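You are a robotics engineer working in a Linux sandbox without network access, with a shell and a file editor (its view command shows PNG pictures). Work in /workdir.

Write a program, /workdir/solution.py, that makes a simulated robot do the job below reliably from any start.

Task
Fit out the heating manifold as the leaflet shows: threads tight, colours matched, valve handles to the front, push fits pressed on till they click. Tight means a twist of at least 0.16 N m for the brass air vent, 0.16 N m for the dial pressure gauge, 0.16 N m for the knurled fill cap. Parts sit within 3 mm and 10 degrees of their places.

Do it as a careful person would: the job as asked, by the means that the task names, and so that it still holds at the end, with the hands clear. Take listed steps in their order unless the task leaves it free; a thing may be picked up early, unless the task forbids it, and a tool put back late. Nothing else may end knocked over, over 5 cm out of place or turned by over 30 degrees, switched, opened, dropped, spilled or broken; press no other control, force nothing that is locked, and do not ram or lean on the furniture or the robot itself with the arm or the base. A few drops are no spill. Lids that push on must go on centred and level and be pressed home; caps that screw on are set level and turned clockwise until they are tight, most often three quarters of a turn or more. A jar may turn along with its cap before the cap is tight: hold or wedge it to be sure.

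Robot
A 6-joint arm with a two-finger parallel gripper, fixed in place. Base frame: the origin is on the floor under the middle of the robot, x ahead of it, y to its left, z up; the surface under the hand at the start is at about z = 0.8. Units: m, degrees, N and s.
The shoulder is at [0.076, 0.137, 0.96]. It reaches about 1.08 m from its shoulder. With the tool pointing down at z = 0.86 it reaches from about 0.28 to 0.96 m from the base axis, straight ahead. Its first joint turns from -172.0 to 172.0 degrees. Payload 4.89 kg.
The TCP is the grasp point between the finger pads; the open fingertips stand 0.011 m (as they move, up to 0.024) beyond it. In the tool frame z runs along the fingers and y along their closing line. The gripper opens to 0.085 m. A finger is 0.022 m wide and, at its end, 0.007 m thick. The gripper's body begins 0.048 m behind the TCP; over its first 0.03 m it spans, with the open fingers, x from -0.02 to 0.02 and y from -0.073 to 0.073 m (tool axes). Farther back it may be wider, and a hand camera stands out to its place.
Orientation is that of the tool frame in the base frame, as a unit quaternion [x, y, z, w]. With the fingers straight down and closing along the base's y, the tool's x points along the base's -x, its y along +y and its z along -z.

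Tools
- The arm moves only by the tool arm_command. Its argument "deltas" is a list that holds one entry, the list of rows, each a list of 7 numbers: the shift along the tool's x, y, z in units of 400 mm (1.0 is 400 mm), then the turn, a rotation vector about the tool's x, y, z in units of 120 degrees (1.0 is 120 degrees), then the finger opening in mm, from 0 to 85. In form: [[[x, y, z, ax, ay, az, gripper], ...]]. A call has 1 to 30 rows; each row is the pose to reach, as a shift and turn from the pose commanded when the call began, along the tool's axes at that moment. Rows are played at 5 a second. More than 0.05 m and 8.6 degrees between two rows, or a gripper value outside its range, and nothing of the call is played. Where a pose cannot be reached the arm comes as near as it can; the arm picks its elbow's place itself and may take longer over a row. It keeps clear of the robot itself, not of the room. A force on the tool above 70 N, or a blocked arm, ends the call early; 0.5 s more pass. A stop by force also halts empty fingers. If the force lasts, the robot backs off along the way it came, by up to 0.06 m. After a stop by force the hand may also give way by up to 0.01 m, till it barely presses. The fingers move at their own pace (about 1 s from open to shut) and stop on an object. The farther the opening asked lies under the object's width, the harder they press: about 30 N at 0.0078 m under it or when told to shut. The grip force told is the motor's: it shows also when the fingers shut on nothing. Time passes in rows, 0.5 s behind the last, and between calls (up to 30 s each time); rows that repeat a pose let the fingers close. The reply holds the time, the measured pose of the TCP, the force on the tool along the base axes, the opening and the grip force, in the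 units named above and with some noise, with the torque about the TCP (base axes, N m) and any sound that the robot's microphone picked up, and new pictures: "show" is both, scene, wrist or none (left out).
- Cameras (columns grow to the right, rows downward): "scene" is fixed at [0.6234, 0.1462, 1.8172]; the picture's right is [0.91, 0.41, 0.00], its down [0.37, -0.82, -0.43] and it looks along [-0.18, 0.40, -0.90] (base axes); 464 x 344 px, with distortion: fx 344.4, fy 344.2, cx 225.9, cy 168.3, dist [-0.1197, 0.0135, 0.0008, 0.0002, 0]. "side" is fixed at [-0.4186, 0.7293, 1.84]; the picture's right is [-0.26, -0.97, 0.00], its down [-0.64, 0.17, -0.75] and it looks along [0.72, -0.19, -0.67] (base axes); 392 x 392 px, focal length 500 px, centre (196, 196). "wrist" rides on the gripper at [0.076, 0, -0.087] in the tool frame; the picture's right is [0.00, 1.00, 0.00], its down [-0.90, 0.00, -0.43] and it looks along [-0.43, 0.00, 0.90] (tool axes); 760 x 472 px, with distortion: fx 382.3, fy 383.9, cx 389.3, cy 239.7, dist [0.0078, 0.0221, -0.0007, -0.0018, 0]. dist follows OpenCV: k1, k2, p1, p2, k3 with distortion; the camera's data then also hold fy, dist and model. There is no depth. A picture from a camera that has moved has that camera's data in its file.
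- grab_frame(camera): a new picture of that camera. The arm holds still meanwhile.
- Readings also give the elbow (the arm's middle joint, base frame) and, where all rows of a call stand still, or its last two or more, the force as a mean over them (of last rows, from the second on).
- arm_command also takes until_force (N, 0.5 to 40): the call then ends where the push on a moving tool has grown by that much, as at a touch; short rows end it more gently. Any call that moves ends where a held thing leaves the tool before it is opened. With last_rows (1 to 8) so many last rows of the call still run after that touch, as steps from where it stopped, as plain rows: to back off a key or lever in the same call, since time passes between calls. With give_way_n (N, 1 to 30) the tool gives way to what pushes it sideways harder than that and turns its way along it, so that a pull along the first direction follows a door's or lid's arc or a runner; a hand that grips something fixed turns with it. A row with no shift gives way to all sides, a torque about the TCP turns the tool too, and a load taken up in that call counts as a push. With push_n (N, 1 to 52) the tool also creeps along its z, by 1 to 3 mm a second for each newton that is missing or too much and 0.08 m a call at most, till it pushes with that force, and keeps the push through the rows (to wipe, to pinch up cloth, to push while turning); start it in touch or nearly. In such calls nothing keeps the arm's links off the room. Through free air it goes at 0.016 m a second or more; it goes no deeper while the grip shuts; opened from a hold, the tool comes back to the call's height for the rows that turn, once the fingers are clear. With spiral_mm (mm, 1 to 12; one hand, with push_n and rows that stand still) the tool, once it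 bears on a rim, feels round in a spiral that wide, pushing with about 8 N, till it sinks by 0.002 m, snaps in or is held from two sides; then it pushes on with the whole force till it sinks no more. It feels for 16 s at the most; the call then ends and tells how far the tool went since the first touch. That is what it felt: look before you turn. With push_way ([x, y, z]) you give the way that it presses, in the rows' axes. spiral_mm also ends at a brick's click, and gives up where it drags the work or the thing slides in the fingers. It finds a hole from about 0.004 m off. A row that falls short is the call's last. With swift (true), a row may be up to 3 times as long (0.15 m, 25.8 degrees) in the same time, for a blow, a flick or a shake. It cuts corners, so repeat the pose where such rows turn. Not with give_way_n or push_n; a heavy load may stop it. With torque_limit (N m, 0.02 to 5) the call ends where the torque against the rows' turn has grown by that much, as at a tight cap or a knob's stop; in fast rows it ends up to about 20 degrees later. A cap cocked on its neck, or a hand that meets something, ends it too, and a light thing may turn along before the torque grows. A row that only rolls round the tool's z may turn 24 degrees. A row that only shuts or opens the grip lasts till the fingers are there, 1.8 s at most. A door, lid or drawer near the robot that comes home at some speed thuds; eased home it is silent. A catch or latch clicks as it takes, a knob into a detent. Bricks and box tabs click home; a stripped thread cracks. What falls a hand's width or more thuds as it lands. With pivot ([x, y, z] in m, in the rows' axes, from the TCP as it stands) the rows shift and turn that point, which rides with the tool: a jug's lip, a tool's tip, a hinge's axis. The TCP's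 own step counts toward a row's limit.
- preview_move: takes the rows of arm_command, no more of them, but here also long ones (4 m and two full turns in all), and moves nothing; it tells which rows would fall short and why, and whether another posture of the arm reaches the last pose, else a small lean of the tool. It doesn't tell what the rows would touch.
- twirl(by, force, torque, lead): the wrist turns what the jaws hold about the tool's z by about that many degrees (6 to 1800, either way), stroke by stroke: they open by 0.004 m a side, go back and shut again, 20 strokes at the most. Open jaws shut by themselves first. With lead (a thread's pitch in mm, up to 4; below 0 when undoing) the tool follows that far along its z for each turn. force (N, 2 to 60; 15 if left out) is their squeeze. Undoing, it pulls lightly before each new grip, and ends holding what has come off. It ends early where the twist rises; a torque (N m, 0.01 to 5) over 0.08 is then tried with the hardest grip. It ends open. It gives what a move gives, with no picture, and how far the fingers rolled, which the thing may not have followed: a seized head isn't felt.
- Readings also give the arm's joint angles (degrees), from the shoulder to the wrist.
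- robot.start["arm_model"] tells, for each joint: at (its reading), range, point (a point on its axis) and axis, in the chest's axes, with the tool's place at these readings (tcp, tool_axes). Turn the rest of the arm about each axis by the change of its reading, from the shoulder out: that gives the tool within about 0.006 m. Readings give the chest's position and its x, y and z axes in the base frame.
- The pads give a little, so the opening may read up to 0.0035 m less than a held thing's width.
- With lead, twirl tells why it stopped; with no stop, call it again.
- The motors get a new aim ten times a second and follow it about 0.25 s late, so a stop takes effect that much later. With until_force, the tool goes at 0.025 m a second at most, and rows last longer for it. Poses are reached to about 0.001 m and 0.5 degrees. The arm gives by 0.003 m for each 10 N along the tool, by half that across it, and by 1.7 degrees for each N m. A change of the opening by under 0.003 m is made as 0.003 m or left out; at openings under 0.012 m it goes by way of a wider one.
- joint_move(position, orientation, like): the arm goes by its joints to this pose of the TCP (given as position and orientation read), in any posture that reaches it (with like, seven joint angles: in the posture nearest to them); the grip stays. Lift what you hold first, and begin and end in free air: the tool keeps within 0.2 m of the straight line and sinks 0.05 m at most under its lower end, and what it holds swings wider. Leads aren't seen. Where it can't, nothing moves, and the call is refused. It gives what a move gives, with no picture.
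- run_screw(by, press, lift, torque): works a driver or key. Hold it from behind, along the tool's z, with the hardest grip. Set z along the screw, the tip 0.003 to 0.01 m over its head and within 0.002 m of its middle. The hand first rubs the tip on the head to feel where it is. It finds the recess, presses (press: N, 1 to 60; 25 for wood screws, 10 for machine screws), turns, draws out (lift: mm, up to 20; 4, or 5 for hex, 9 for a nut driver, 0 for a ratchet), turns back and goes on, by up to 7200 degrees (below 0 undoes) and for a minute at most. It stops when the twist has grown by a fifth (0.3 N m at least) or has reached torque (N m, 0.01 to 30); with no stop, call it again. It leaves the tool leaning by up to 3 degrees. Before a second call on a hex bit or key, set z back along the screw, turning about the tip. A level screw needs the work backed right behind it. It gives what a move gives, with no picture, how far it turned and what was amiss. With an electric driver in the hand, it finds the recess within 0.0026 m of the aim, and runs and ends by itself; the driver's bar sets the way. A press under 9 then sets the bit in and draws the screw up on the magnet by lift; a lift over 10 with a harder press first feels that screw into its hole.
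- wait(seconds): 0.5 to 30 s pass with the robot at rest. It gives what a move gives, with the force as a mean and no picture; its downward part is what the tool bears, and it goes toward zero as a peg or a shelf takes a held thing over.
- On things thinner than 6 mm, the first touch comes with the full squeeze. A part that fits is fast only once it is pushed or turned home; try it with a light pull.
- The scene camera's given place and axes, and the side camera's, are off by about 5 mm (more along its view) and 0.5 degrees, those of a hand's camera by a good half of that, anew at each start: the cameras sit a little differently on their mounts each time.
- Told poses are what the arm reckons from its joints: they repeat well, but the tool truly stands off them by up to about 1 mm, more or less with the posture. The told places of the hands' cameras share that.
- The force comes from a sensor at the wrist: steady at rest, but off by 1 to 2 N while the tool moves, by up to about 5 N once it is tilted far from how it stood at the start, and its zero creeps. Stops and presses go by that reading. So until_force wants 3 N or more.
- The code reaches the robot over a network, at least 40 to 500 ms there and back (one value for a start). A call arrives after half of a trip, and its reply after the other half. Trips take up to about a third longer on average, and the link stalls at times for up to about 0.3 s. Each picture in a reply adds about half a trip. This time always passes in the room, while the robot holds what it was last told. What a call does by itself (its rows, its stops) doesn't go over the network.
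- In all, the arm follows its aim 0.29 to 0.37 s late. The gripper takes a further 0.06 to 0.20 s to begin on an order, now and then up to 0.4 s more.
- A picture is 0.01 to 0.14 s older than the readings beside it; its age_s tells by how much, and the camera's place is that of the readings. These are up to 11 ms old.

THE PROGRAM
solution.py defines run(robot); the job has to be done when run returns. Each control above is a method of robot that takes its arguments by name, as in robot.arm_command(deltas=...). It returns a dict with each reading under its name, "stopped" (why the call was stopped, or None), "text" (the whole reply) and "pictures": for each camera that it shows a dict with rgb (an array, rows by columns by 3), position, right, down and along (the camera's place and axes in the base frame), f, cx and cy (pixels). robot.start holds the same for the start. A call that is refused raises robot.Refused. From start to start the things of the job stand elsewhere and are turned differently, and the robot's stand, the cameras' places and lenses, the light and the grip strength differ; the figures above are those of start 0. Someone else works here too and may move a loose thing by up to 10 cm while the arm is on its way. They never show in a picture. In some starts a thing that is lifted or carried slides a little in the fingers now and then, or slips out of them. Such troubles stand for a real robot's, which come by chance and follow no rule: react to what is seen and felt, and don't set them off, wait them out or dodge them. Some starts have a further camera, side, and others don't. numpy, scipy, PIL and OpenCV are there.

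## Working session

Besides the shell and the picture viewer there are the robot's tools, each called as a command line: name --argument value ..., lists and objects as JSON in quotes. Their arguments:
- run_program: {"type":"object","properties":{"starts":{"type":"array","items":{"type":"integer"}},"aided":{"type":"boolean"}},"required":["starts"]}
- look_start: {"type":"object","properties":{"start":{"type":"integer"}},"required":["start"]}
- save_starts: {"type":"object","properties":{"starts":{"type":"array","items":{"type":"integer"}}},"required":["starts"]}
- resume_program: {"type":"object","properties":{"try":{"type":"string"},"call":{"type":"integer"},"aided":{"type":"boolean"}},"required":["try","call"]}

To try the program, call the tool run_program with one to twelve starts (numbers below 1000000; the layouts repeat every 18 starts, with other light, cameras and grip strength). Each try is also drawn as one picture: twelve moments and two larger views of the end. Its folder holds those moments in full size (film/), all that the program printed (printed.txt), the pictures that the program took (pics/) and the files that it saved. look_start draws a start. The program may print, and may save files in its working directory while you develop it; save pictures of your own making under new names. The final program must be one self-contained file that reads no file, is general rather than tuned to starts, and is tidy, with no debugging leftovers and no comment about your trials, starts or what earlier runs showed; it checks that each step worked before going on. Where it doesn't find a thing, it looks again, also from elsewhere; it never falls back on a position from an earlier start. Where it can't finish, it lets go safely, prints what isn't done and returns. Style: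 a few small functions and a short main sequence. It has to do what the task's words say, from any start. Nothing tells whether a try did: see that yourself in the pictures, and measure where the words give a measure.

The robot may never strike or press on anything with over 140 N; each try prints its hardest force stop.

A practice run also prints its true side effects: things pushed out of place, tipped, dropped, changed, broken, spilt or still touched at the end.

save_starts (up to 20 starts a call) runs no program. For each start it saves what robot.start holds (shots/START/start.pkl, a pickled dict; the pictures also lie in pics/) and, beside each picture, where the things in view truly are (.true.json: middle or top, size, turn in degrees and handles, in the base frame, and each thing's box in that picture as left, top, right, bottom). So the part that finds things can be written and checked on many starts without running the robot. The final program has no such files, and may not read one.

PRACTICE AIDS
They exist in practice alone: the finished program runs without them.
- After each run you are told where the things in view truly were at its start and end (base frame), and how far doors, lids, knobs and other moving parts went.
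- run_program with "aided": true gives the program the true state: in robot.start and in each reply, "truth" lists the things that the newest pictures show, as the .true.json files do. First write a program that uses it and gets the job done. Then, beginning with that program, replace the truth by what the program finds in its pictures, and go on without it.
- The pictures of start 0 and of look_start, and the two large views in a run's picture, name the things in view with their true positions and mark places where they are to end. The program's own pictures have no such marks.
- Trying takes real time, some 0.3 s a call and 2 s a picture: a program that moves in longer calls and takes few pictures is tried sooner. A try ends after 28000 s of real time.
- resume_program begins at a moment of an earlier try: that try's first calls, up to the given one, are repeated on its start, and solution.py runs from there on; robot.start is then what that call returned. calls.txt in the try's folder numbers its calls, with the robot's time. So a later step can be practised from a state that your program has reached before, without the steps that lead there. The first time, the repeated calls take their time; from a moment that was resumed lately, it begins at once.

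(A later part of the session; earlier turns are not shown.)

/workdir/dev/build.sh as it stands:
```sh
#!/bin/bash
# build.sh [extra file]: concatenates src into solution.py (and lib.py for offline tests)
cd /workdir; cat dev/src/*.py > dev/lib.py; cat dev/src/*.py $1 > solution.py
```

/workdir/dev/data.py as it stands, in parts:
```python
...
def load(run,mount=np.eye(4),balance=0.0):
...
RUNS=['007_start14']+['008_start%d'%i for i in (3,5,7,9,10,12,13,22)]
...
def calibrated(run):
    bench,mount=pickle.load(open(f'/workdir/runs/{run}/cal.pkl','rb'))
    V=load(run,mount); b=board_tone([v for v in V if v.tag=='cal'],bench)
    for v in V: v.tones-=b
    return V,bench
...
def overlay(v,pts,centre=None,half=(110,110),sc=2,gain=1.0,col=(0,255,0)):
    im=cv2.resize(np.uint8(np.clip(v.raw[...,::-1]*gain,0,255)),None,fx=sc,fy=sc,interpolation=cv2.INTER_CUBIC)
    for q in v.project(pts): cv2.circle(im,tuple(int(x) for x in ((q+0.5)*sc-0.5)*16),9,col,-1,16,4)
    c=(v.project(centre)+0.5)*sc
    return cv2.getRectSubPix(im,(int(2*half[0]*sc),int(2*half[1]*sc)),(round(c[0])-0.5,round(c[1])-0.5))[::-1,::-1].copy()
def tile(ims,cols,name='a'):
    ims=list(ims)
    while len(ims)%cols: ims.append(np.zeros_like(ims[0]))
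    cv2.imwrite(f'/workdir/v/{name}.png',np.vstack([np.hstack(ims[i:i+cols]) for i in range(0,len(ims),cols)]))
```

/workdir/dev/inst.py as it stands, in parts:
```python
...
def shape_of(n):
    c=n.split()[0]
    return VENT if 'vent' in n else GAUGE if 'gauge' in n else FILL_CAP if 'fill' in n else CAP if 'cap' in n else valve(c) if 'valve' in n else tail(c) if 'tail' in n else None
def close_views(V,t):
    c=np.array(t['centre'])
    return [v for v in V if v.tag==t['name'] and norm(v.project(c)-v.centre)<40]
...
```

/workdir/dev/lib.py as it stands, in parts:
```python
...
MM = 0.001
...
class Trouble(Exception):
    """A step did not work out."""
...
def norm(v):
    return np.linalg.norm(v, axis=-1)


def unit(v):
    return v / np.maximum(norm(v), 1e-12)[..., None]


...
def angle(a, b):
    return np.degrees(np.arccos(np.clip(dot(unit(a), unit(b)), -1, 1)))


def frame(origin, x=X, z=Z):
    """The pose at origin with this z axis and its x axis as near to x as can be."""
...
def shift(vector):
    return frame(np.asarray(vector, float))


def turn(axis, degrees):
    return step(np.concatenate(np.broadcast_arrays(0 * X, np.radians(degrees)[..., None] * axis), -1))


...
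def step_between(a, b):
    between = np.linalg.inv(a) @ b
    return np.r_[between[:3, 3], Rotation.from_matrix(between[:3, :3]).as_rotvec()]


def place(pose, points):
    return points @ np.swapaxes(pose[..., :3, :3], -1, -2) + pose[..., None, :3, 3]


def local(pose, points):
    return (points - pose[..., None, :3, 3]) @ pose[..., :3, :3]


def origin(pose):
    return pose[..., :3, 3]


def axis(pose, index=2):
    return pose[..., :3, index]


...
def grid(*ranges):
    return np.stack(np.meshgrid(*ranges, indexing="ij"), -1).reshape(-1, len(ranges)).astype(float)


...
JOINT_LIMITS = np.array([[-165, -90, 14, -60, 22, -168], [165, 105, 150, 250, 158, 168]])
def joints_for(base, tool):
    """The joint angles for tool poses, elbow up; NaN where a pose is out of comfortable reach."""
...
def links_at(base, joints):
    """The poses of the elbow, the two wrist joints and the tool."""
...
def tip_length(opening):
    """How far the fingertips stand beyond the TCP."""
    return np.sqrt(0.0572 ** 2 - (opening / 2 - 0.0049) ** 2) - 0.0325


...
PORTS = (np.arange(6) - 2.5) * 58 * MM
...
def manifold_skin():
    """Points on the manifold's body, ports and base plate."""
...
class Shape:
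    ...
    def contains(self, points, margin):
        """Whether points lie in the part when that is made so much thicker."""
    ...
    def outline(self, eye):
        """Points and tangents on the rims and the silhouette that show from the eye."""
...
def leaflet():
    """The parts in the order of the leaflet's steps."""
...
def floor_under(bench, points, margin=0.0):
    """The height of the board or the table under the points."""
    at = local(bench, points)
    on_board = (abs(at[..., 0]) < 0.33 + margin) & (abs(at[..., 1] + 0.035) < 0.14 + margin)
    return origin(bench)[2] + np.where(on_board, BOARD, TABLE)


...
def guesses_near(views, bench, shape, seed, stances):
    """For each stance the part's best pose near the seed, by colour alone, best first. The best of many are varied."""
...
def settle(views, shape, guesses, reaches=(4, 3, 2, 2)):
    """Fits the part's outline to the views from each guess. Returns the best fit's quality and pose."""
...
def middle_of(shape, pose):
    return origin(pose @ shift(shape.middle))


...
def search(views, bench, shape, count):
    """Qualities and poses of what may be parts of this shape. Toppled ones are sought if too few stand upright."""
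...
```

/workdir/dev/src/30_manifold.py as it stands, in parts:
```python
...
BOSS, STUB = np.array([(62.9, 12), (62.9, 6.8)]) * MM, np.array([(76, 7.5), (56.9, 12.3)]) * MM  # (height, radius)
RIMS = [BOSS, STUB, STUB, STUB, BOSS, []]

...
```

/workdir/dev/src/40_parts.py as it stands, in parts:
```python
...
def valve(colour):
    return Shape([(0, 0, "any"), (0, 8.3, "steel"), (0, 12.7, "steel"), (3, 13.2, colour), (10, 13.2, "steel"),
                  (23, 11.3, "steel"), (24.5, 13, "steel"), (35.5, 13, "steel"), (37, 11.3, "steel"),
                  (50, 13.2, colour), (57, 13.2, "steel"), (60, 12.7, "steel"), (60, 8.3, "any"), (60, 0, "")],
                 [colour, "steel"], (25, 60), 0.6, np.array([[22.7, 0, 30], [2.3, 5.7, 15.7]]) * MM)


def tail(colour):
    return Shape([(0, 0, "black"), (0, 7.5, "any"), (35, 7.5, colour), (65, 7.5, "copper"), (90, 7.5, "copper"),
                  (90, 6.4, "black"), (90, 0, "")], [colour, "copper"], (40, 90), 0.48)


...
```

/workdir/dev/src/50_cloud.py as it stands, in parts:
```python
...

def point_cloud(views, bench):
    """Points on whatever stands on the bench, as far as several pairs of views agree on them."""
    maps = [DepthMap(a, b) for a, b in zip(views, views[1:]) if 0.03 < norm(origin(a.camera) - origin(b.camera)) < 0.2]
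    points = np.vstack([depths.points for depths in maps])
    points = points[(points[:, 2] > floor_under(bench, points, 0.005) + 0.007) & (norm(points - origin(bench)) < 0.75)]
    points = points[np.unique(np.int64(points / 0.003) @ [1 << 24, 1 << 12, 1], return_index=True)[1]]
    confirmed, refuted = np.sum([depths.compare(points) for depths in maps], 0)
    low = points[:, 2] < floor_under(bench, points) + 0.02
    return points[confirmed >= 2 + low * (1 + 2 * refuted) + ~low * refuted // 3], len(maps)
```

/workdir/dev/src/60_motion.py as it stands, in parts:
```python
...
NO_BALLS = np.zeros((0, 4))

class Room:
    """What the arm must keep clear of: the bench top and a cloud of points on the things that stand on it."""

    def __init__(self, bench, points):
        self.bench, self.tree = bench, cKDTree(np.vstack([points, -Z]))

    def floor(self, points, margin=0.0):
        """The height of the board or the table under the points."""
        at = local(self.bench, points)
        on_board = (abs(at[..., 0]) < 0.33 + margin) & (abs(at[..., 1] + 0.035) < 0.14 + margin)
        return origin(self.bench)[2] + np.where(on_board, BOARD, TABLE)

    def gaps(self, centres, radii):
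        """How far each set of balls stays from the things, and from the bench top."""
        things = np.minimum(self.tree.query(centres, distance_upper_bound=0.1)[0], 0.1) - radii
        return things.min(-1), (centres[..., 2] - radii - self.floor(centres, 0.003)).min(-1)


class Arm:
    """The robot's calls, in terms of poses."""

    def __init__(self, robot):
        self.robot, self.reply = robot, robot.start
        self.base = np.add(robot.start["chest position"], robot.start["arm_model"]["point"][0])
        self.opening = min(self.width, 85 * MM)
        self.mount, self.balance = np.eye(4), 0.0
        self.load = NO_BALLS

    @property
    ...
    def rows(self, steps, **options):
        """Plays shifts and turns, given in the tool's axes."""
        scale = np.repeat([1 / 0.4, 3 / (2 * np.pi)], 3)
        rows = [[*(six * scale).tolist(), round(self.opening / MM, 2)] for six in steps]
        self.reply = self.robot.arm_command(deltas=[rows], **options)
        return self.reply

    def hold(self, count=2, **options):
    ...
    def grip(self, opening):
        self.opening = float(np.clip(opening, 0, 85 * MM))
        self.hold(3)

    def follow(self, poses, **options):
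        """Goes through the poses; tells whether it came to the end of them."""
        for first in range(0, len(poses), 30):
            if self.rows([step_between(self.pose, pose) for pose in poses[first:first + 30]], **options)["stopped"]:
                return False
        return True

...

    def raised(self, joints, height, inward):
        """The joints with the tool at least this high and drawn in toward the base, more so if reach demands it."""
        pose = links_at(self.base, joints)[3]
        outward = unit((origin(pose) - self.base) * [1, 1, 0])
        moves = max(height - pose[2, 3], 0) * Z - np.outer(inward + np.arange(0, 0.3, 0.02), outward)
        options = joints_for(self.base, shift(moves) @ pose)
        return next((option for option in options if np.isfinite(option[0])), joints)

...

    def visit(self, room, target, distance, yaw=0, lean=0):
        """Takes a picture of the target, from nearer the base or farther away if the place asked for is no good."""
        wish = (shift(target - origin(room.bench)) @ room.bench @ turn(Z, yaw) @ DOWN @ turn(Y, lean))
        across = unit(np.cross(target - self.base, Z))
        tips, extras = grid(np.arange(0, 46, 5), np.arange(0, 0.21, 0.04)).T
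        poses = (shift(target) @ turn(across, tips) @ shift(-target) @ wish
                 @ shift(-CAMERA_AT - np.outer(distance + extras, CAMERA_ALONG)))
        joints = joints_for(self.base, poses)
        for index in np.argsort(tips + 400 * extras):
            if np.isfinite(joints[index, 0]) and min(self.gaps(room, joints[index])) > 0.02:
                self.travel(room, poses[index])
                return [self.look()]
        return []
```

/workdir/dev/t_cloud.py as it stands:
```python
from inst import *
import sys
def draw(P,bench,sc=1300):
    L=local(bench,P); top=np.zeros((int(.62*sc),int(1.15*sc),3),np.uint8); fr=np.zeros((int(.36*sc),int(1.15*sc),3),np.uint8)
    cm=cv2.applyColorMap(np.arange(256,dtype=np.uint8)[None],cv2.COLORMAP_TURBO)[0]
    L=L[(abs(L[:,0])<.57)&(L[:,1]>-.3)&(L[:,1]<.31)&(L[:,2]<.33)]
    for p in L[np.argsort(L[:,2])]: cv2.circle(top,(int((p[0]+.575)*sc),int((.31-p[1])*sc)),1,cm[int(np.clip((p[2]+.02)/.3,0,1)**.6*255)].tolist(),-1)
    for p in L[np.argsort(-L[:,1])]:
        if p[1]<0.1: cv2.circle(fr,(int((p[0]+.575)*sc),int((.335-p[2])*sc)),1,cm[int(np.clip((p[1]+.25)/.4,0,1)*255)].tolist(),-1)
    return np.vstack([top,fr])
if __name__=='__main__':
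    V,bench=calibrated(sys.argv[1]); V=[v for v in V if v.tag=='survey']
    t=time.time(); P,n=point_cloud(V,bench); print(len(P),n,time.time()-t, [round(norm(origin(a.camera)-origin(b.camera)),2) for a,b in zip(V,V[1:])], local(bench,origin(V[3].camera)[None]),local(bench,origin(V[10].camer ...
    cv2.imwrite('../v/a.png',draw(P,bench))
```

View /workdir/v/a.png

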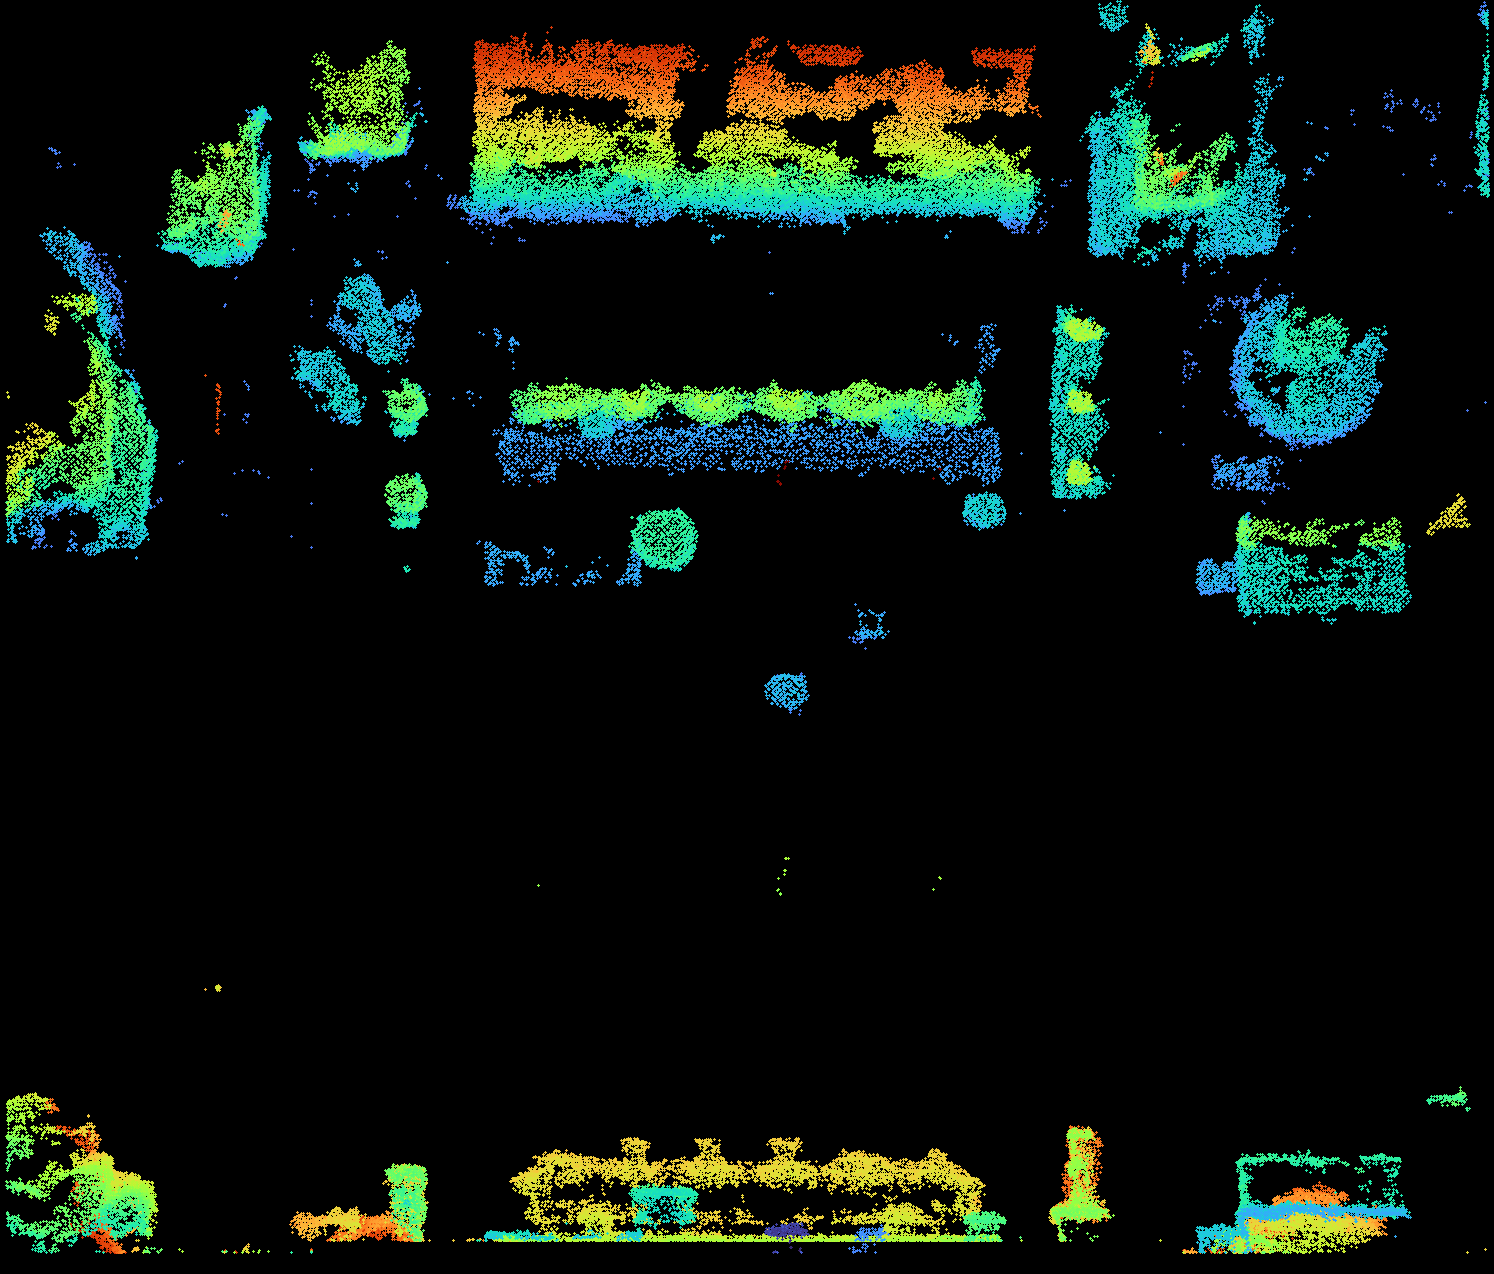

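```bash
cd /workdir/dev; python - <<'E'
s=open('src/50_cloud.py').read()
s=s.replace("// 3], len(maps)","// 3]")
s+='''

class Room:
    """What the arm must keep clear of: the bench top and a cloud of points on the things that stand on it."""

    def __init__(self, bench, points):
        self.bench, self.tree = bench, cKDTree(np.vstack([points, -Z]))

    def gaps(self, centres, radii):
        """How far each set of balls stays from the things, and from the bench top."""
        things = np.minimum(self.tree.query(centres, distance_upper_bound=0.11)[0], 0.11) - 1.12 * radii
        return things.min(-1), (centres[..., 2] - 1.12 * radii - floor_under(self.bench, centres, 0.004)).min(-1)
'''
open('src/50_cloud.py','w').write(s)
s=open('t_cloud.py').read().replace('P,n=point_cloud(V,bench); print(len(P),n,','P=point_cloud(V,bench); print(len(P),')
open('t_cloud.py','w').write(s)

s=open('src/60_motion.py').read()
a=s.index('class Room:'); b=s.index('class Arm:')
s=s[:a]+s[b:]
s=s.replace('''        self.load = NO_BALLS
''','''        self.load, self.heard = NO_BALLS, ""
''')
s=s.replace('''        self.reply = self.robot.arm_command(deltas=[rows], **options)
        return self.reply
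''','''        return self.note(self.robot.arm_command(deltas=[rows], **options))

    def note(self, reply):
        self.reply, self.heard = reply, self.heard + str(reply.get("heard", ""))
        return reply
''')
a=s.index('    def raised('); b=s.index('    def visit(')
s=s[:a]+'''    def withdrawn(self, joints, back, height, inward):
        """The joints after drawing back along the tool, then up to a height and toward the base, as reach allows."""
        pose = links_at(self.base, joints)[3] @ shift(-back * Z)
        outward = unit((origin(pose) - self.base) * [1, 1, 0])
        moves = max(height - pose[2, 3], 0) * Z - np.outer(inward + np.arange(0, 0.3, 0.02), outward)
        return next((one for one in joints_for(self.base, shift(moves) @ pose) if np.isfinite(one[0])), joints)

    def ways(self, start, end, level):
        """Ways from joints to joints as lists of stops, from the straight one to long detours."""
        yield [start, end]
        for back, inward in ((0, 0), (0, 0.14), (0.1, 0), (0.1, 0.14)):
            for height in level + np.arange(0.1, 0.41, 0.06):
                out, home = ([joints, self.withdrawn(joints, back, 0, 0), self.withdrawn(joints, back, height, 0),
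                              self.withdrawn(joints, back, height, inward)] for joints in (start, end))
                yield out + home[::-1]

    def spaced(self, stops, paces):
        """Joint angles from stop to stop, so many metres apart along the tool's way as paces say."""
        fine = np.vstack([np.linspace(a, b, max(600 // len(stops), 8)) for a, b in zip(stops, stops[1:])])
        poses = links_at(self.base, fine)[3]
        turns = np.maximum(*(angle(axis(poses[1:], k), axis(poses[:-1], k)) for k in (0, 2)))
        lengths = np.maximum(norm(np.diff(origin(poses), axis=0)), turns * 0.006)
        effort = np.r_[0, np.cumsum(lengths / np.interp(np.linspace(0, 1, len(lengths)), np.linspace(0, 1, len(paces)), paces))]
        marks = np.linspace(0, effort[-1], int(effort[-1]) + 2)
        return np.stack([np.interp(marks, effort, angles) for angles in fine.T], -1)

    def travel(self, room, goal):
        """Goes to the goal by the best of several ways over and round the things in the room, slowly near them."""
        end, best = joints_for(self.base, goal), (np.inf,)
        if np.isnan(end[0]):
            raise Trouble("a pose is out of reach")
        for stops in self.ways(self.joints, end, origin(room.bench)[2]):
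            way = self.spaced(stops, [0.015])
            gaps = np.minimum(*self.gaps(room, way))
            along = 0.015 * np.minimum(np.arange(len(way)), np.arange(len(way))[::-1])
            risk = (np.maximum(np.minimum(0.025, min(gaps[0], gaps[-1]) + 0.25 * along) - gaps, 0) ** 2).sum() * 3e5
            best = min(best, (len(way) + risk, way, gaps), key=lambda one: one[0])
            if risk < 1:
                break
        _, way, gaps = best
        options = {"until_force": 8} if gaps.min() < 2 * MM else {}
        if not self.follow(links_at(self.base, self.spaced(way, np.clip(gaps * 1.5, 0.012, 0.04))[1:])[3], **options):
            raise Trouble("the arm was stopped on its way")
        if norm(step_between(self.pose, goal) * np.repeat([1, 0.1], 3)) > 0.008:
            raise Trouble("the arm did not get to its goal")

'''+s[b:]
s=s.replace("self.opening = float(np.clip(opening, 0, 85 * MM))\n        self.hold(3)","self.opening = float(np.clip(opening, 0, 85 * MM))\n        self.hold(2)")
open('src/60_motion.py','w').write(s)
E
cat > src/70_plan.py <<'E'


# ---------------------------------------------------------------- choosing a grasp

AZIMUTHS = turn(Z, np.arange(0, 360, 15))
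SPARE, SQUEEZE = 9 * MM, 10 * MM  # how much wider than a part the fingers open, and how much narrower they shut
APPROACH, LIFT = 0.06, 0.045


def grasps_on(shape):
    """Tool poses in the part's frame, by kind of hold and by azimuth, and how poor a hold each gives."""
    tip, line = tip_length(2 * shape.radius), np.arange(*shape.hold, MM)
    leans, heights, bites = grid(np.arange(-90, 91, 15), line[::-4][:7], [0.003, 0.007]).T
    holds = shift(np.outer(heights, Z)) @ frame(0 * X, X, -Z) @ turn(Y, leans) @ shift(np.outer(bites - tip, Z))
    x, _, z = np.moveaxis(local(holds, np.outer(line, Z)), -1, 0)
    on_pads = (abs(x) < 0.011) & (z < tip) & (z > tip - 0.037)
    contact = np.maximum(on_pads.sum(-1), 1)
    lever = abs(on_pads @ line / contact - shape.length / 2)
    costs = (15 + 300 * lever) / contact + abs(leans) / 45 + (leans != 0) * (0.5 + 0.001 / bites)
    grasps = AZIMUTHS @ holds[contact > 6, None]
    x, y, z = np.moveaxis(local(grasps, shape.skin), -1, 0)
    in_the_way = ((abs(x) < 0.013) & (z < tip + 2 * MM) & (abs(y) > shape.radius + MM)) | (z < -0.035)
    return grasps, np.where(in_the_way.any(-1), np.inf, costs[contact > 6, None])


def path_costs(arm, room, paths, opening, wanted=True):
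    """How risky each path of tool poses is; infinite where it is out of reach, blocked or not wanted."""
    joints = joints_for(arm.base, paths)
    possible = np.isfinite(joints).all((-1, -2)) & wanted
    costs = np.full(possible.shape, np.inf)
    if possible.any():
        things, floor = (gaps.min(-1) for gaps in arm.gaps(room, joints[possible], opening))
        stretch = np.exp(-(joints[possible] - JOINT_LIMITS[0]) / 10) + np.exp((joints[possible] - JOINT_LIMITS[1]) / 10)
        risk = 8 * np.exp(-things / 0.003) + 0.5 * np.exp(-things / 0.02) + 2 * np.exp(-floor / 0.002)
        costs[possible] = np.where((things > -1.5 * MM) & (floor > 0.5 * MM), risk + stretch.max(-2).sum(-1), np.inf)
    return costs


def pick_costs(arm, room, shape, pose, grasps, costs):
    """The costs of the grasps, with the risk of reaching in and lifting the part from this pose."""
    tools = (pose @ grasps)[..., None, :, :]
    paths = np.concatenate([tools @ shift(np.outer([0, 0.2, 0.5, 1], -APPROACH * Z)), shift(LIFT * Z) @ tools], -3)
    return costs + path_costs(arm, room, paths, 2 * shape.radius + SPARE, np.isfinite(costs))


def place_costs(arm, room, shape, pose, grasps, rise, wanted):
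    """The risk of setting the part down at this pose from so high above it."""
    paths = shift(np.outer([0, 0.5, 1], rise * Z)) @ (pose @ grasps)[..., None, :, :]
    return path_costs(arm, room, paths, 2 * shape.radius + SPARE, wanted)


def best_transfer(arm, room, shape, grasps, picks, goal, rise, spin):
    """The cost, the grasp and the goal of the best way to take a part to a goal, turned about its axis if spin."""
    if not spin:
        costs = picks + place_costs(arm, room, shape, goal, grasps, rise, np.isfinite(picks))
        best = np.unravel_index(np.argmin(costs), costs.shape)
        return costs[best], grasps[best], goal
    places = place_costs(arm, room, shape, goal, grasps, rise, np.isfinite(picks).any(1)[:, None])
    places += angle(axis(goal @ grasps, 0), -axis(room.bench, 1)) / 300
    costs = picks[:, :, None] + places[:, None]
    hold, taken, put = np.unravel_index(np.argmin(costs), costs.shape)
    return costs[hold, taken, put], grasps[hold, taken], goal @ AZIMUTHS[put] @ np.linalg.inv(AZIMUTHS[taken])
E
./build.sh; cat > t_plan.py <<'E'
from inst import *
import sys
I=pickle.load(open('inst.pkl','rb'))
class FakeArm(Arm):
    def __init__(s): s.base=np.array([0.06,0,0.96]); s.load=NO_BALLS
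arm=FakeArm()
for run in [RUNS[int(i)] for i in sys.argv[1]]:
    f='../runs/%s/cloud.pkl'%run
    if not os.path.exists(f):
        V,bench=calibrated(run); pickle.dump((bench,point_cloud([v for v in V if v.tag=='survey'],bench)),open(f,'wb'))
    bench,P=pickle.load(open(f,'rb'))
    P=P[(local(bench,P)[:,2]<0.25)|(local(bench,P)[:,1]>0.05)]
    L=local(bench,P); P=P[~((abs(L[:,0])<0.178)&(abs(L[:,1])<0.05))]
    parts=leaflet(); pool=[(n,p) for (r,n,c),(p,t) in I.items() if r==run]
    for part in parts:
        w=part.name.split()
        key=('white',) if w[0]=='cap' else (w[0],w[1]) if w[0] in('red','blue','yellow') else (part.name,)
        i=[k for k,(n,p) in enumerate(pool) if all(x in n for x in key)][0]; part.pose=pool.pop(i)[1]
        P=P[~part.shape.contains(local(part.pose,P),0.008)]
    out=[]
    for part in parts:
        t=time.time()
        room=Room(bench,np.vstack([P,place(bench,manifold_skin())]+[place(q.pose,q.shape.skin) for q in parts if q is not part]))
        G,c=grasps_on(part.shape); picks=pick_costs(arm,room,part.shape,part.pose,G,c)
        goal=bench@shift([PORTS[part.port],0,part.ready])@turn(Z,-90)
        cost,g,goal2=best_transfer(arm,room,part.shape,G,picks,goal,part.entry-part.ready+0.03,part.shape.handle is None)
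        tilt=angle(axis(part.pose),Z); lean=angle(axis(g),-Z)
        gp=arm.gaps(room,joints_for(arm.base,part.pose@g),2*part.shape.radius+SPARE) if np.isfinite(cost) else (0,0)
        if tilt>5 or lean>1 or cost>3: print(run[9:],part.name[:14],'tilt %.0f pick %.1f total %.1f lean %.0f tipz %.0f gaps %.1f %.1f  %.1fs'%(tilt,picks.min(),cost,lean*np.sign(-axis(g,0)[2]+1e-9),origin(g@shift(0.024*Z))[2]*1e3,gp[0]*1e3,gp[1]*1e3,time.time()-t),flush=True)
        part.pose=goal@shift((part.seat-part.ready)*Z)
E
export OMP_NUM_THREADS=1 OPENBLAS_NUM_THREADS=1; time (python t_plan.py 01238  > f1.txt & python t_plan.py 4567 > f2.txt; wait); cat f1.txt f2.txt
```

```text
Traceback (most recent call last):
  File "/workdir/dev/t_plan.py", line 23, in <module>
    room=Room(bench,np.vstack([P,place(bench,manifold_skin())]+[place(q.pose,q.shape.skin) for q in parts if q is not part]))
                                             ~~~~~~~~~~~~~^^
  File "/workdir/dev/lib.py", line 373, in manifold_skin
    points += [around(16) * radius + [port, 0, height] for height, radius in rims or [(0.0675, 0.006)]]
                                                                             ^^^^^^^^^^^^^^^^^^^^^^^^^
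ValueError: The truth value of an array with more than one element is ambiguous. Use a.any() or a.all()
Traceback (most recent call last):
  File "/workdir/dev/t_plan.py", line 23, in <module>
    room=Room(bench,np.vstack([P,place(bench,manifold_skin())]+[place(q.pose,q.shape.skin) for q in parts if q is not part]))
                                             ~~~~~~~~~~~~~^^
  File "/workdir/dev/lib.py", line 373, in manifold_skin
    points += [around(16) * radius + [port, 0, height] for height, radius in rims or [(0.0675, 0.006)]]
                                                                             ^^^^^^^^^^^^^^^^^^^^^^^^^
ValueError: The truth value of an array with more than one element is ambiguous. Use a.any() or a.all()

real	0m8.045s
user	0m13.930s
sys	0m1.405s
```

```bash
cd /workdir/dev; python - <<'E'
s=open('src/30_manifold.py').read()
s=s.replace("RIMS = [BOSS, STUB, STUB, STUB, BOSS, []]","RIMS = [BOSS, STUB, STUB, STUB, BOSS, np.array([(67.5, 5.8)]) * MM]").replace(" or [(0.0675, 0.006)]","")
open('src/30_manifold.py','w').write(s)
E
./build.sh; export OMP_NUM_THREADS=1 OPENBLAS_NUM_THREADS=1; time (python t_plan.py 01238  > f1.txt & python t_plan.py 4567 > f2.txt; wait); cat f1.txt f2.txt
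```

```text
14 air vent tilt 89 pick 4.4 total 5.4 lean 60 tipz 28 gaps 7.7 1.7  1.8s
14 pressure gauge tilt 57 pick 3.9 total 4.4 lean -45 tipz 33 gaps 9.6 5.0  2.6s
14 fill cap tilt 26 pick 3.9 total 4.5 lean 0 tipz 7 gaps 12.3 1.3  2.4s
14 cap on the blu tilt 0 pick 2.6 total 3.3 lean 0 tipz 11 gaps 7.2 10.6  5.0s
14 cap on the yel tilt 92 pick 6.0 total 7.7 lean -75 tipz 17 gaps 6.6 0.8  3.0s
3 air vent tilt 89 pick 3.1 total 3.5 lean 45 tipz 25 gaps 12.0 3.6  3.4s
3 pressure gauge tilt 92 pick 3.1 total 3.6 lean -45 tipz 25 gaps 31.1 9.2  2.0s
3 red valve tilt 88 pick inf total inf lean 90 tipz 59 gaps 0.0 0.0  0.8s
5 fill cap tilt 2 pick 2.7 total 3.6 lean 0 tipz 3 gaps 9.1 2.4  1.5s
5 red valve tilt 0 pick 2.2 total 2.5 lean 15 tipz 32 gaps 11.2 29.9  0.8s
5 blue valve tilt 1 pick 4.0 total 4.2 lean 30 tipz 49 gaps 7.9 45.1  0.5s
5 red tail tilt 1 pick 4.6 total 4.8 lean 15 tipz 59 gaps 5.1 55.2  1.4s
5 blue tail tilt 1 pick 1.0 total 2.2 lean 15 tipz 59 gaps 22.9 56.0  2.7s
5 yellow tail tilt 1 pick 1.9 total 2.3 lean 15 tipz 59 gaps 20.2 54.9  2.0s
5 cap on the red tilt 92 pick 3.4 total 4.6 lean -45 tipz 4 gaps 22.2 3.3  2.1s
5 cap on the blu tilt 0 pick 2.7 total 4.4 lean 15 tipz 11 gaps 6.7 9.2  2.8s
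5 cap on the yel tilt 92 pick 3.2 total 4.5 lean -45 tipz 4 gaps 42.2 3.1  3.9s
7 air vent tilt 90 pick 4.8 total 6.0 lean -75 tipz 29 gaps 6.9 3.6  2.2s
7 fill cap tilt 1 pick 2.4 total 3.1 lean 0 tipz 3 gaps 13.4 2.5  1.9s
22 air vent tilt 90 pick 14.4 total 16.4 lean 75 tipz 53 gaps -0.9 4.1  1.4s
22 blue valve tilt 2 pick 2.9 total 3.1 lean 15 tipz 32 gaps 6.7 31.6  1.4s
22 cap on the yel tilt 90 pick 5.5 total 7.0 lean -90 tipz 2 gaps 7.3 8.1  2.5s
9 air vent tilt 88 pick 5.7 total 6.1 lean -45 tipz 44 gaps 10.1 0.6  1.0s
9 cap on the blu tilt 90 pick 5.2 total 7.2 lean 60 tipz 1 gaps 6.2 4.0  2.2s
10 air vent tilt 89 pick 4.5 total 5.0 lean 45 tipz 36 gaps 5.8 6.4  2.2s
10 pressure gauge tilt 90 pick 17.0 total inf lean 90 tipz 43 gaps 0.0 0.0  0.4s
10 blue valve tilt 0 pick 4.2 total 4.3 lean 15 tipz 48 gaps 7.7 45.6  0.7s
12 air vent tilt 91 pick 8.0 total 10.1 lean 75 tipz 49 gaps 4.2 2.3  0.5s
12 blue valve tilt 89 pick 6.6 total 13.8 lean -45 tipz 54 gaps 0.0 1.0  0.8s
12 cap on the blu tilt 0 pick 2.8 total 3.5 lean 0 tipz 11 gaps 6.5 11.2  5.2s
12 cap on the yel tilt 89 pick 5.4 total 7.1 lean 90 tipz 2 gaps 7.5 4.6  0.8s
13 air vent tilt 89 pick 13.5 total 16.7 lean -75 tipz 33 gaps -1.0 4.3  1.3s
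13 yellow valve tilt 91 pick 12.3 total inf lean 90 tipz 59 gaps 0.0 0.0  0.8s
real	3m35.066s
user	6m21.445s
sys	0m2.404s
```

```bash
cd /workdir/dev; cat > t_fix.py <<'E'
from inst import *
I=pickle.load(open('inst.pkl','rb'))
ims=[]
for run,key in [('008_start3','red push'),('008_start12','blue push'),('008_start13','yellow push'),('008_start10','gauge'),('008_start22','vent'),('008_start13','vent')]:
    V,bench=calibrated(run)
    for (r,n,c),(p,t) in list(I.items()):
        if r!=run or key not in n or not t['tilt']: continue
        S=shape_of(n); C=close_views(V,t); SV=[v for v in V if v.tag=='survey']; cc=np.array(c)
        q0,p0=search(SV,bench,S,1)[0]
        st=p0.copy(); st[:3,3]=0
        G=[guesses_near(C,bench,S,middle_of(S,p0),np.array([st,st]))[1][0] for k in range(3)]
        q,p1=settle(C,S,[p0,*G],(5,4,3,2,2))
        print(run,n,'survey %.2f'%q0,'old %.2f new %.2f'%(settle(C,S,[p])[0],q),step_between(p0,p1)*[1e3,1e3,1e3,57,57,57],local(bench,middle_of(S,p1)[None]),axis(p1)@bench[:3,:3],axis(p1,0)@bench[:3,:3])
        if 'valve' in n: I[r,n,c]=(p1,t)
        for v in C[:2]:
            ims.append(overlay(v,place(p1,S.outline(local(p1,origin(v.camera)[None])[0])[0]),cc,(130,110),1.7,1.2))
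pickle.dump(I,open('inst.pkl','wb'))
tile(ims,4)
E
python t_fix.py
```

```text
008_start3 red push fit valve survey 0.59 old 0.55 new 0.77 [-0.855 -0.156 -0.492  0.259 -0.14   0.292] [[-0.265 -0.033  0.006]] [-0.918  0.397 -0.002] [ 0.395  0.912 -0.115]
008_start12 blue push fit valve survey 0.78 old 0.97 new 0.99 [ 0.368 -0.485  0.456  0.414  0.176 -3.751] [[-0.288  0.059  0.007]] [ 0.478 -0.878  0.003] [-0.856 -0.467 -0.22 ]
008_start13 yellow push fit valve survey 0.61 old 0.68 new 0.77 [ 0.455 -1.17   0.691 -1.734 -0.352 11.549] [[-0.232 -0.052  0.006]] [-0.131  0.991 -0.02 ] [-0.988 -0.128  0.088]
008_start10 dial pressure gauge survey 0.73 old 0.90 new 0.90 [ 0.556  3.843 -0.036  3.007 -0.682  0.   ] [[-0.363  0.057  0.006]] [-0.998 -0.069 -0.003] [ 0.061 -0.862 -0.503]
008_start22 brass air vent survey 0.82 old 1.04 new 1.04 [  -1.267    4.543    0.874   -2.497    9.685 -174.617] [[-0.317  0.078  0.008]] [-0.816 -0.577  0.019] [ 0.298 -0.449 -0.842]
008_start13 brass air vent survey 0.87 old 0.96 new 0.98 [ 0.038  1.29  -0.496  1.367 -0.328 -0.   ] [[-0.184 -0.092  0.009]] [ 0.999  0.036 -0.008] [-0.037  0.998 -0.056]
```

View /workdir/v/a.png

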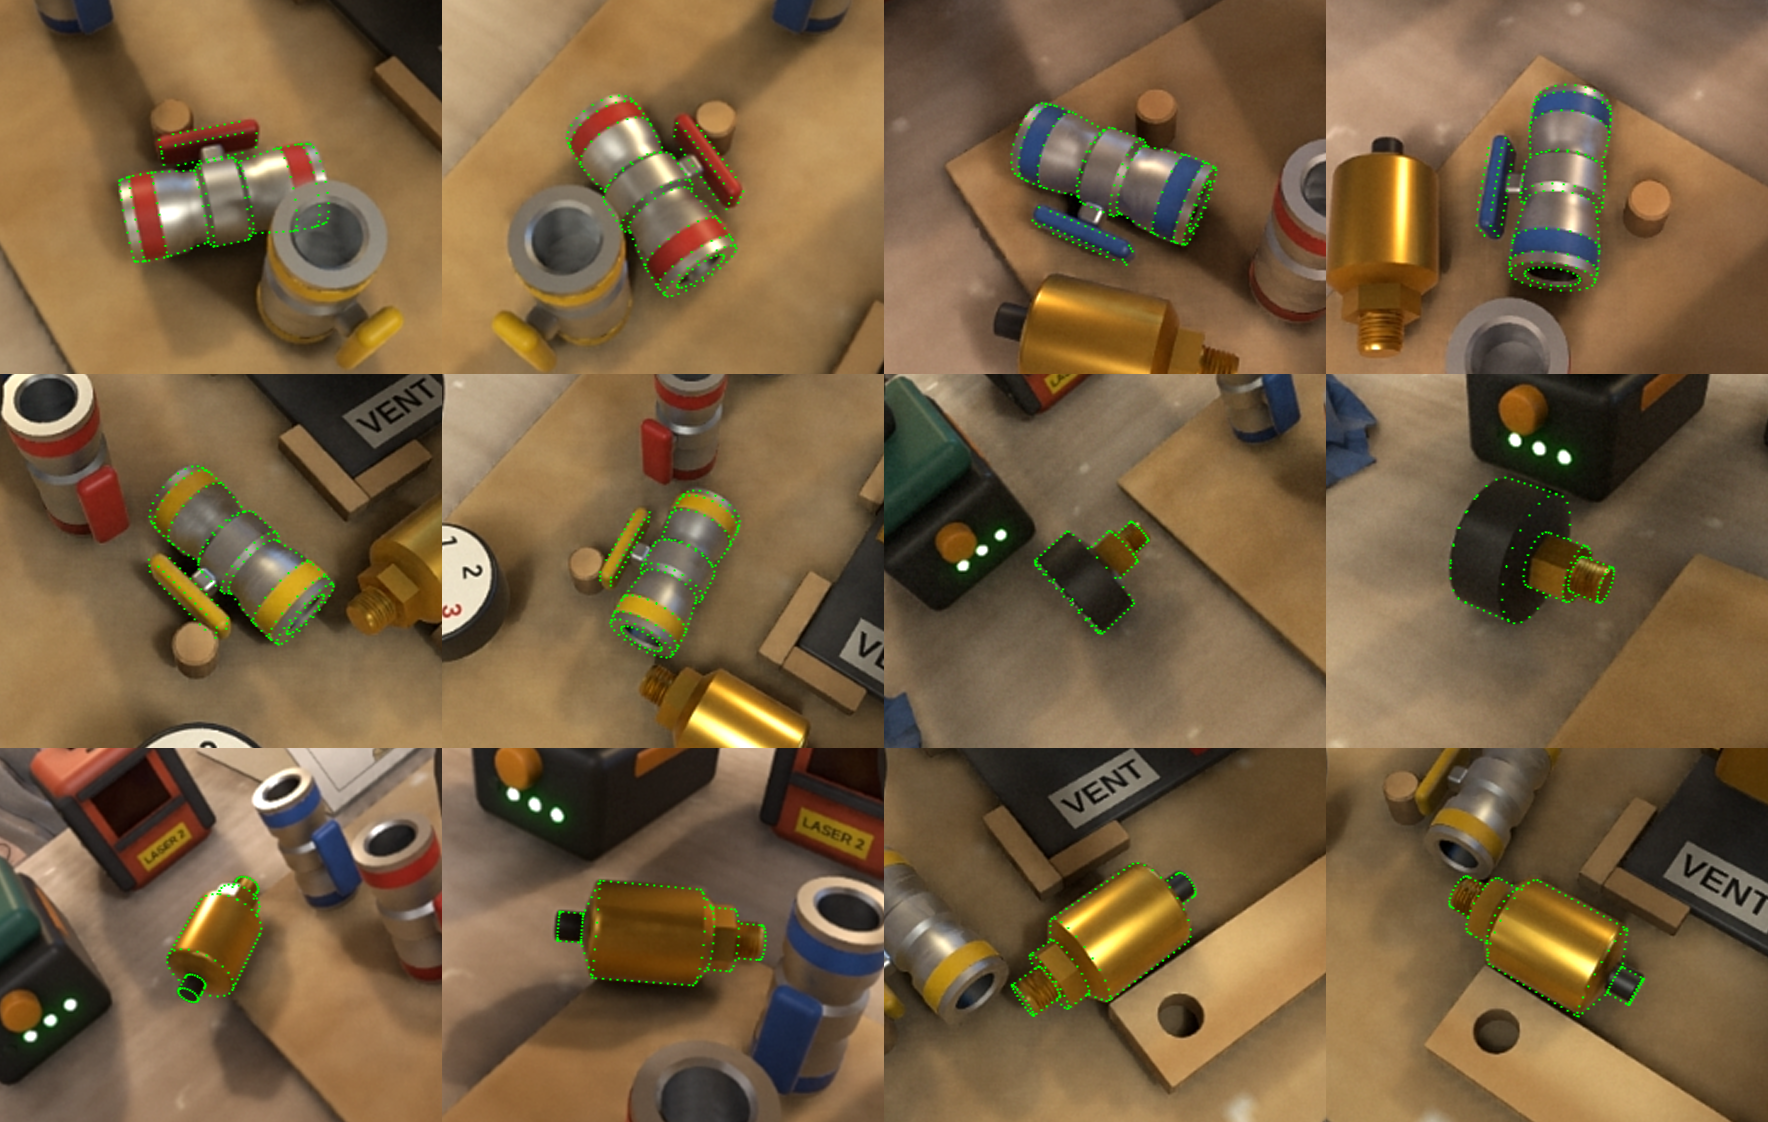

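```bash
cd /workdir/dev; python - <<'E'
s=open('src/50_cloud.py').read()
s=s.replace("    points = points[np.unique(np.int64(points / 0.003) @ [1 << 24, 1 << 12, 1], return_index=True)[1]]\n","    points = thinned(points, 0.003)\n")
s=s.replace('''def point_cloud(''','''def thinned(points, cell):
    return points[np.unique(np.int64(points // cell) @ [1 << 24, 1 << 12, 1], return_index=True)[1]]


def point_cloud(''')
a=s.index('class Room')
s=s[:a]+'''class Room:
    """What the arm must keep clear of: the bench top and a cloud of points on the things that stand on it."""

    def __init__(self, bench, points):
        self.bench, self.fine, self.coarse = bench, cKDTree(points), cKDTree(thinned(points, 0.01))

    def gaps(self, centres, radii):
        """How far each set of balls stays from the things (up to 0.03), and from the bench top."""
        things, radii = 0.03, 1.12 * radii
        for tree, some in ((self.fine, radii < 0.015), (self.coarse, radii >= 0.015)):
            distances = tree.query(centres[..., some, :], distance_upper_bound=radii[some].max() + 0.03)[0]
            things = np.minimum(things, (distances - radii[some]).min(-1))
        return things, (centres[..., 2] - radii - floor_under(self.bench, centres, 0.004)).min(-1)
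'''
open('src/50_cloud.py','w').write(s)
s=open('src/70_plan.py').read()
s=s.replace("grid(np.arange(-90, 91, 15), line[::-4][:7], [0.003, 0.007]).T","grid(np.arange(-135, 136, 15), np.arange(line[-1] + 0.003, line[0] - 0.004, -0.004), [0.0025, 0.007]).T")
s=s.replace("(abs(x) < 0.013) & (z < tip + 2 * MM)","(abs(x) < 0.0125) & (z < tip + 1.5 * MM)")
a=s.index('def path_costs'); b=s.index('def pick_costs')
s=s[:a]+'''def path_costs(arm, room, paths, opening, wanted=True):
    """How risky each path of tool poses is; infinite where it is out of reach, blocked or not wanted."""
    joints = joints_for(arm.base, paths)
    possible, risk = np.isfinite(joints).all((-1, -2)) & wanted, np.zeros(paths.shape[:-3])
    for index in range(paths.shape[-3]):
        if possible.any():
            things, floor = arm.gaps(room, joints[possible][:, index], opening)
            risk[possible] = np.maximum(risk[possible], 8 * np.exp(-things / 0.003) + 2 * np.exp(-floor / 0.002))
            possible[possible] = (things > -1.5 * MM) & (floor > 0.5 * MM)
    stretch = np.exp((JOINT_LIMITS[0] - joints) / 10) + np.exp((joints - JOINT_LIMITS[1]) / 10)
    return np.where(possible, risk + stretch.max(-2).sum(-1), np.inf)


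'''+s[b:]
open('src/70_plan.py','w').write(s)
s=open('src/40_parts.py').read()
s=s.replace("(25, 60), 0.6,","(0, 60), 0.55,").replace("(40, 90), 0.48","(50, 90), 0.48")
open('src/40_parts.py','w').write(s)
s=open('t_plan.py').read()
s=s.replace("        t=time.time()\n","        t=time.time()\n        if angle(axis(part.pose),Z)<5 and len(sys.argv)>2:\n            part.pose=bench@shift([PORTS[part.port],0,part.seat])@turn(Z,-90); continue\n")
open('t_plan.py','w').write(s)
E
./build.sh; export OMP_NUM_THREADS=1 OPENBLAS_NUM_THREADS=1; time (python t_plan.py 0138 x > f1.txt & python t_plan.py 567 x > f2.txt; wait); cat f1.txt f2.txt
```

```text
14 air vent tilt 89 pick 3.7 total 4.0 lean 45 tipz 19 gaps 8.6 6.2  1.2s
14 pressure gauge tilt 57 pick 3.7 total 4.0 lean -45 tipz 32 gaps 8.9 4.5  1.2s
14 fill cap tilt 26 pick 3.6 total 3.9 lean 0 tipz 7 gaps 12.0 0.8  0.4s
14 cap on the yel tilt 92 pick 5.2 total 6.8 lean -75 tipz 16 gaps 6.9 1.3  0.4s
3 air vent tilt 89 pick 2.9 total 3.0 lean 30 tipz 23 gaps 9.8 5.1  1.8s
3 pressure gauge tilt 92 pick 3.0 total 3.3 lean -45 tipz 24 gaps 30.0 9.3  1.0s
3 red valve tilt 90 pick 6.1 total inf lean 135 tipz 64 gaps 0.0 0.0  0.6s
7 air vent tilt 90 pick 4.4 total 5.4 lean -75 tipz 28 gaps 7.4 4.1  1.0s
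22 air vent tilt 90 pick 10.6 total 16.0 lean 75 tipz 56 gaps -0.6 4.5  0.5s
22 cap on the yel tilt 90 pick 5.1 total 6.4 lean -90 tipz 1 gaps 8.4 8.6  0.5s
10 air vent tilt 89 pick 4.2 total 4.4 lean 45 tipz 40 gaps 6.0 3.6  1.4s
10 pressure gauge tilt 90 pick 5.9 total inf lean 135 tipz 49 gaps 0.0 0.0  0.3s
12 air vent tilt 91 pick 4.5 total 9.0 lean 75 tipz 52 gaps 4.7 2.5  0.5s
12 blue valve tilt 90 pick 5.7 total 9.8 lean -45 tipz 57 gaps 2.7 0.5  0.5s
12 cap on the yel tilt 89 pick 4.5 total 6.4 lean 90 tipz 1 gaps 8.4 4.6  0.4s
13 air vent tilt 89 pick 10.3 total 11.7 lean -75 tipz 24 gaps 0.7 4.6  0.7s
13 yellow valve tilt 91 pick 5.5 total inf lean 135 tipz 64 gaps 0.0 0.0  0.4s
real	0m9.691s
user	0m13.356s
sys	0m0.869s
```

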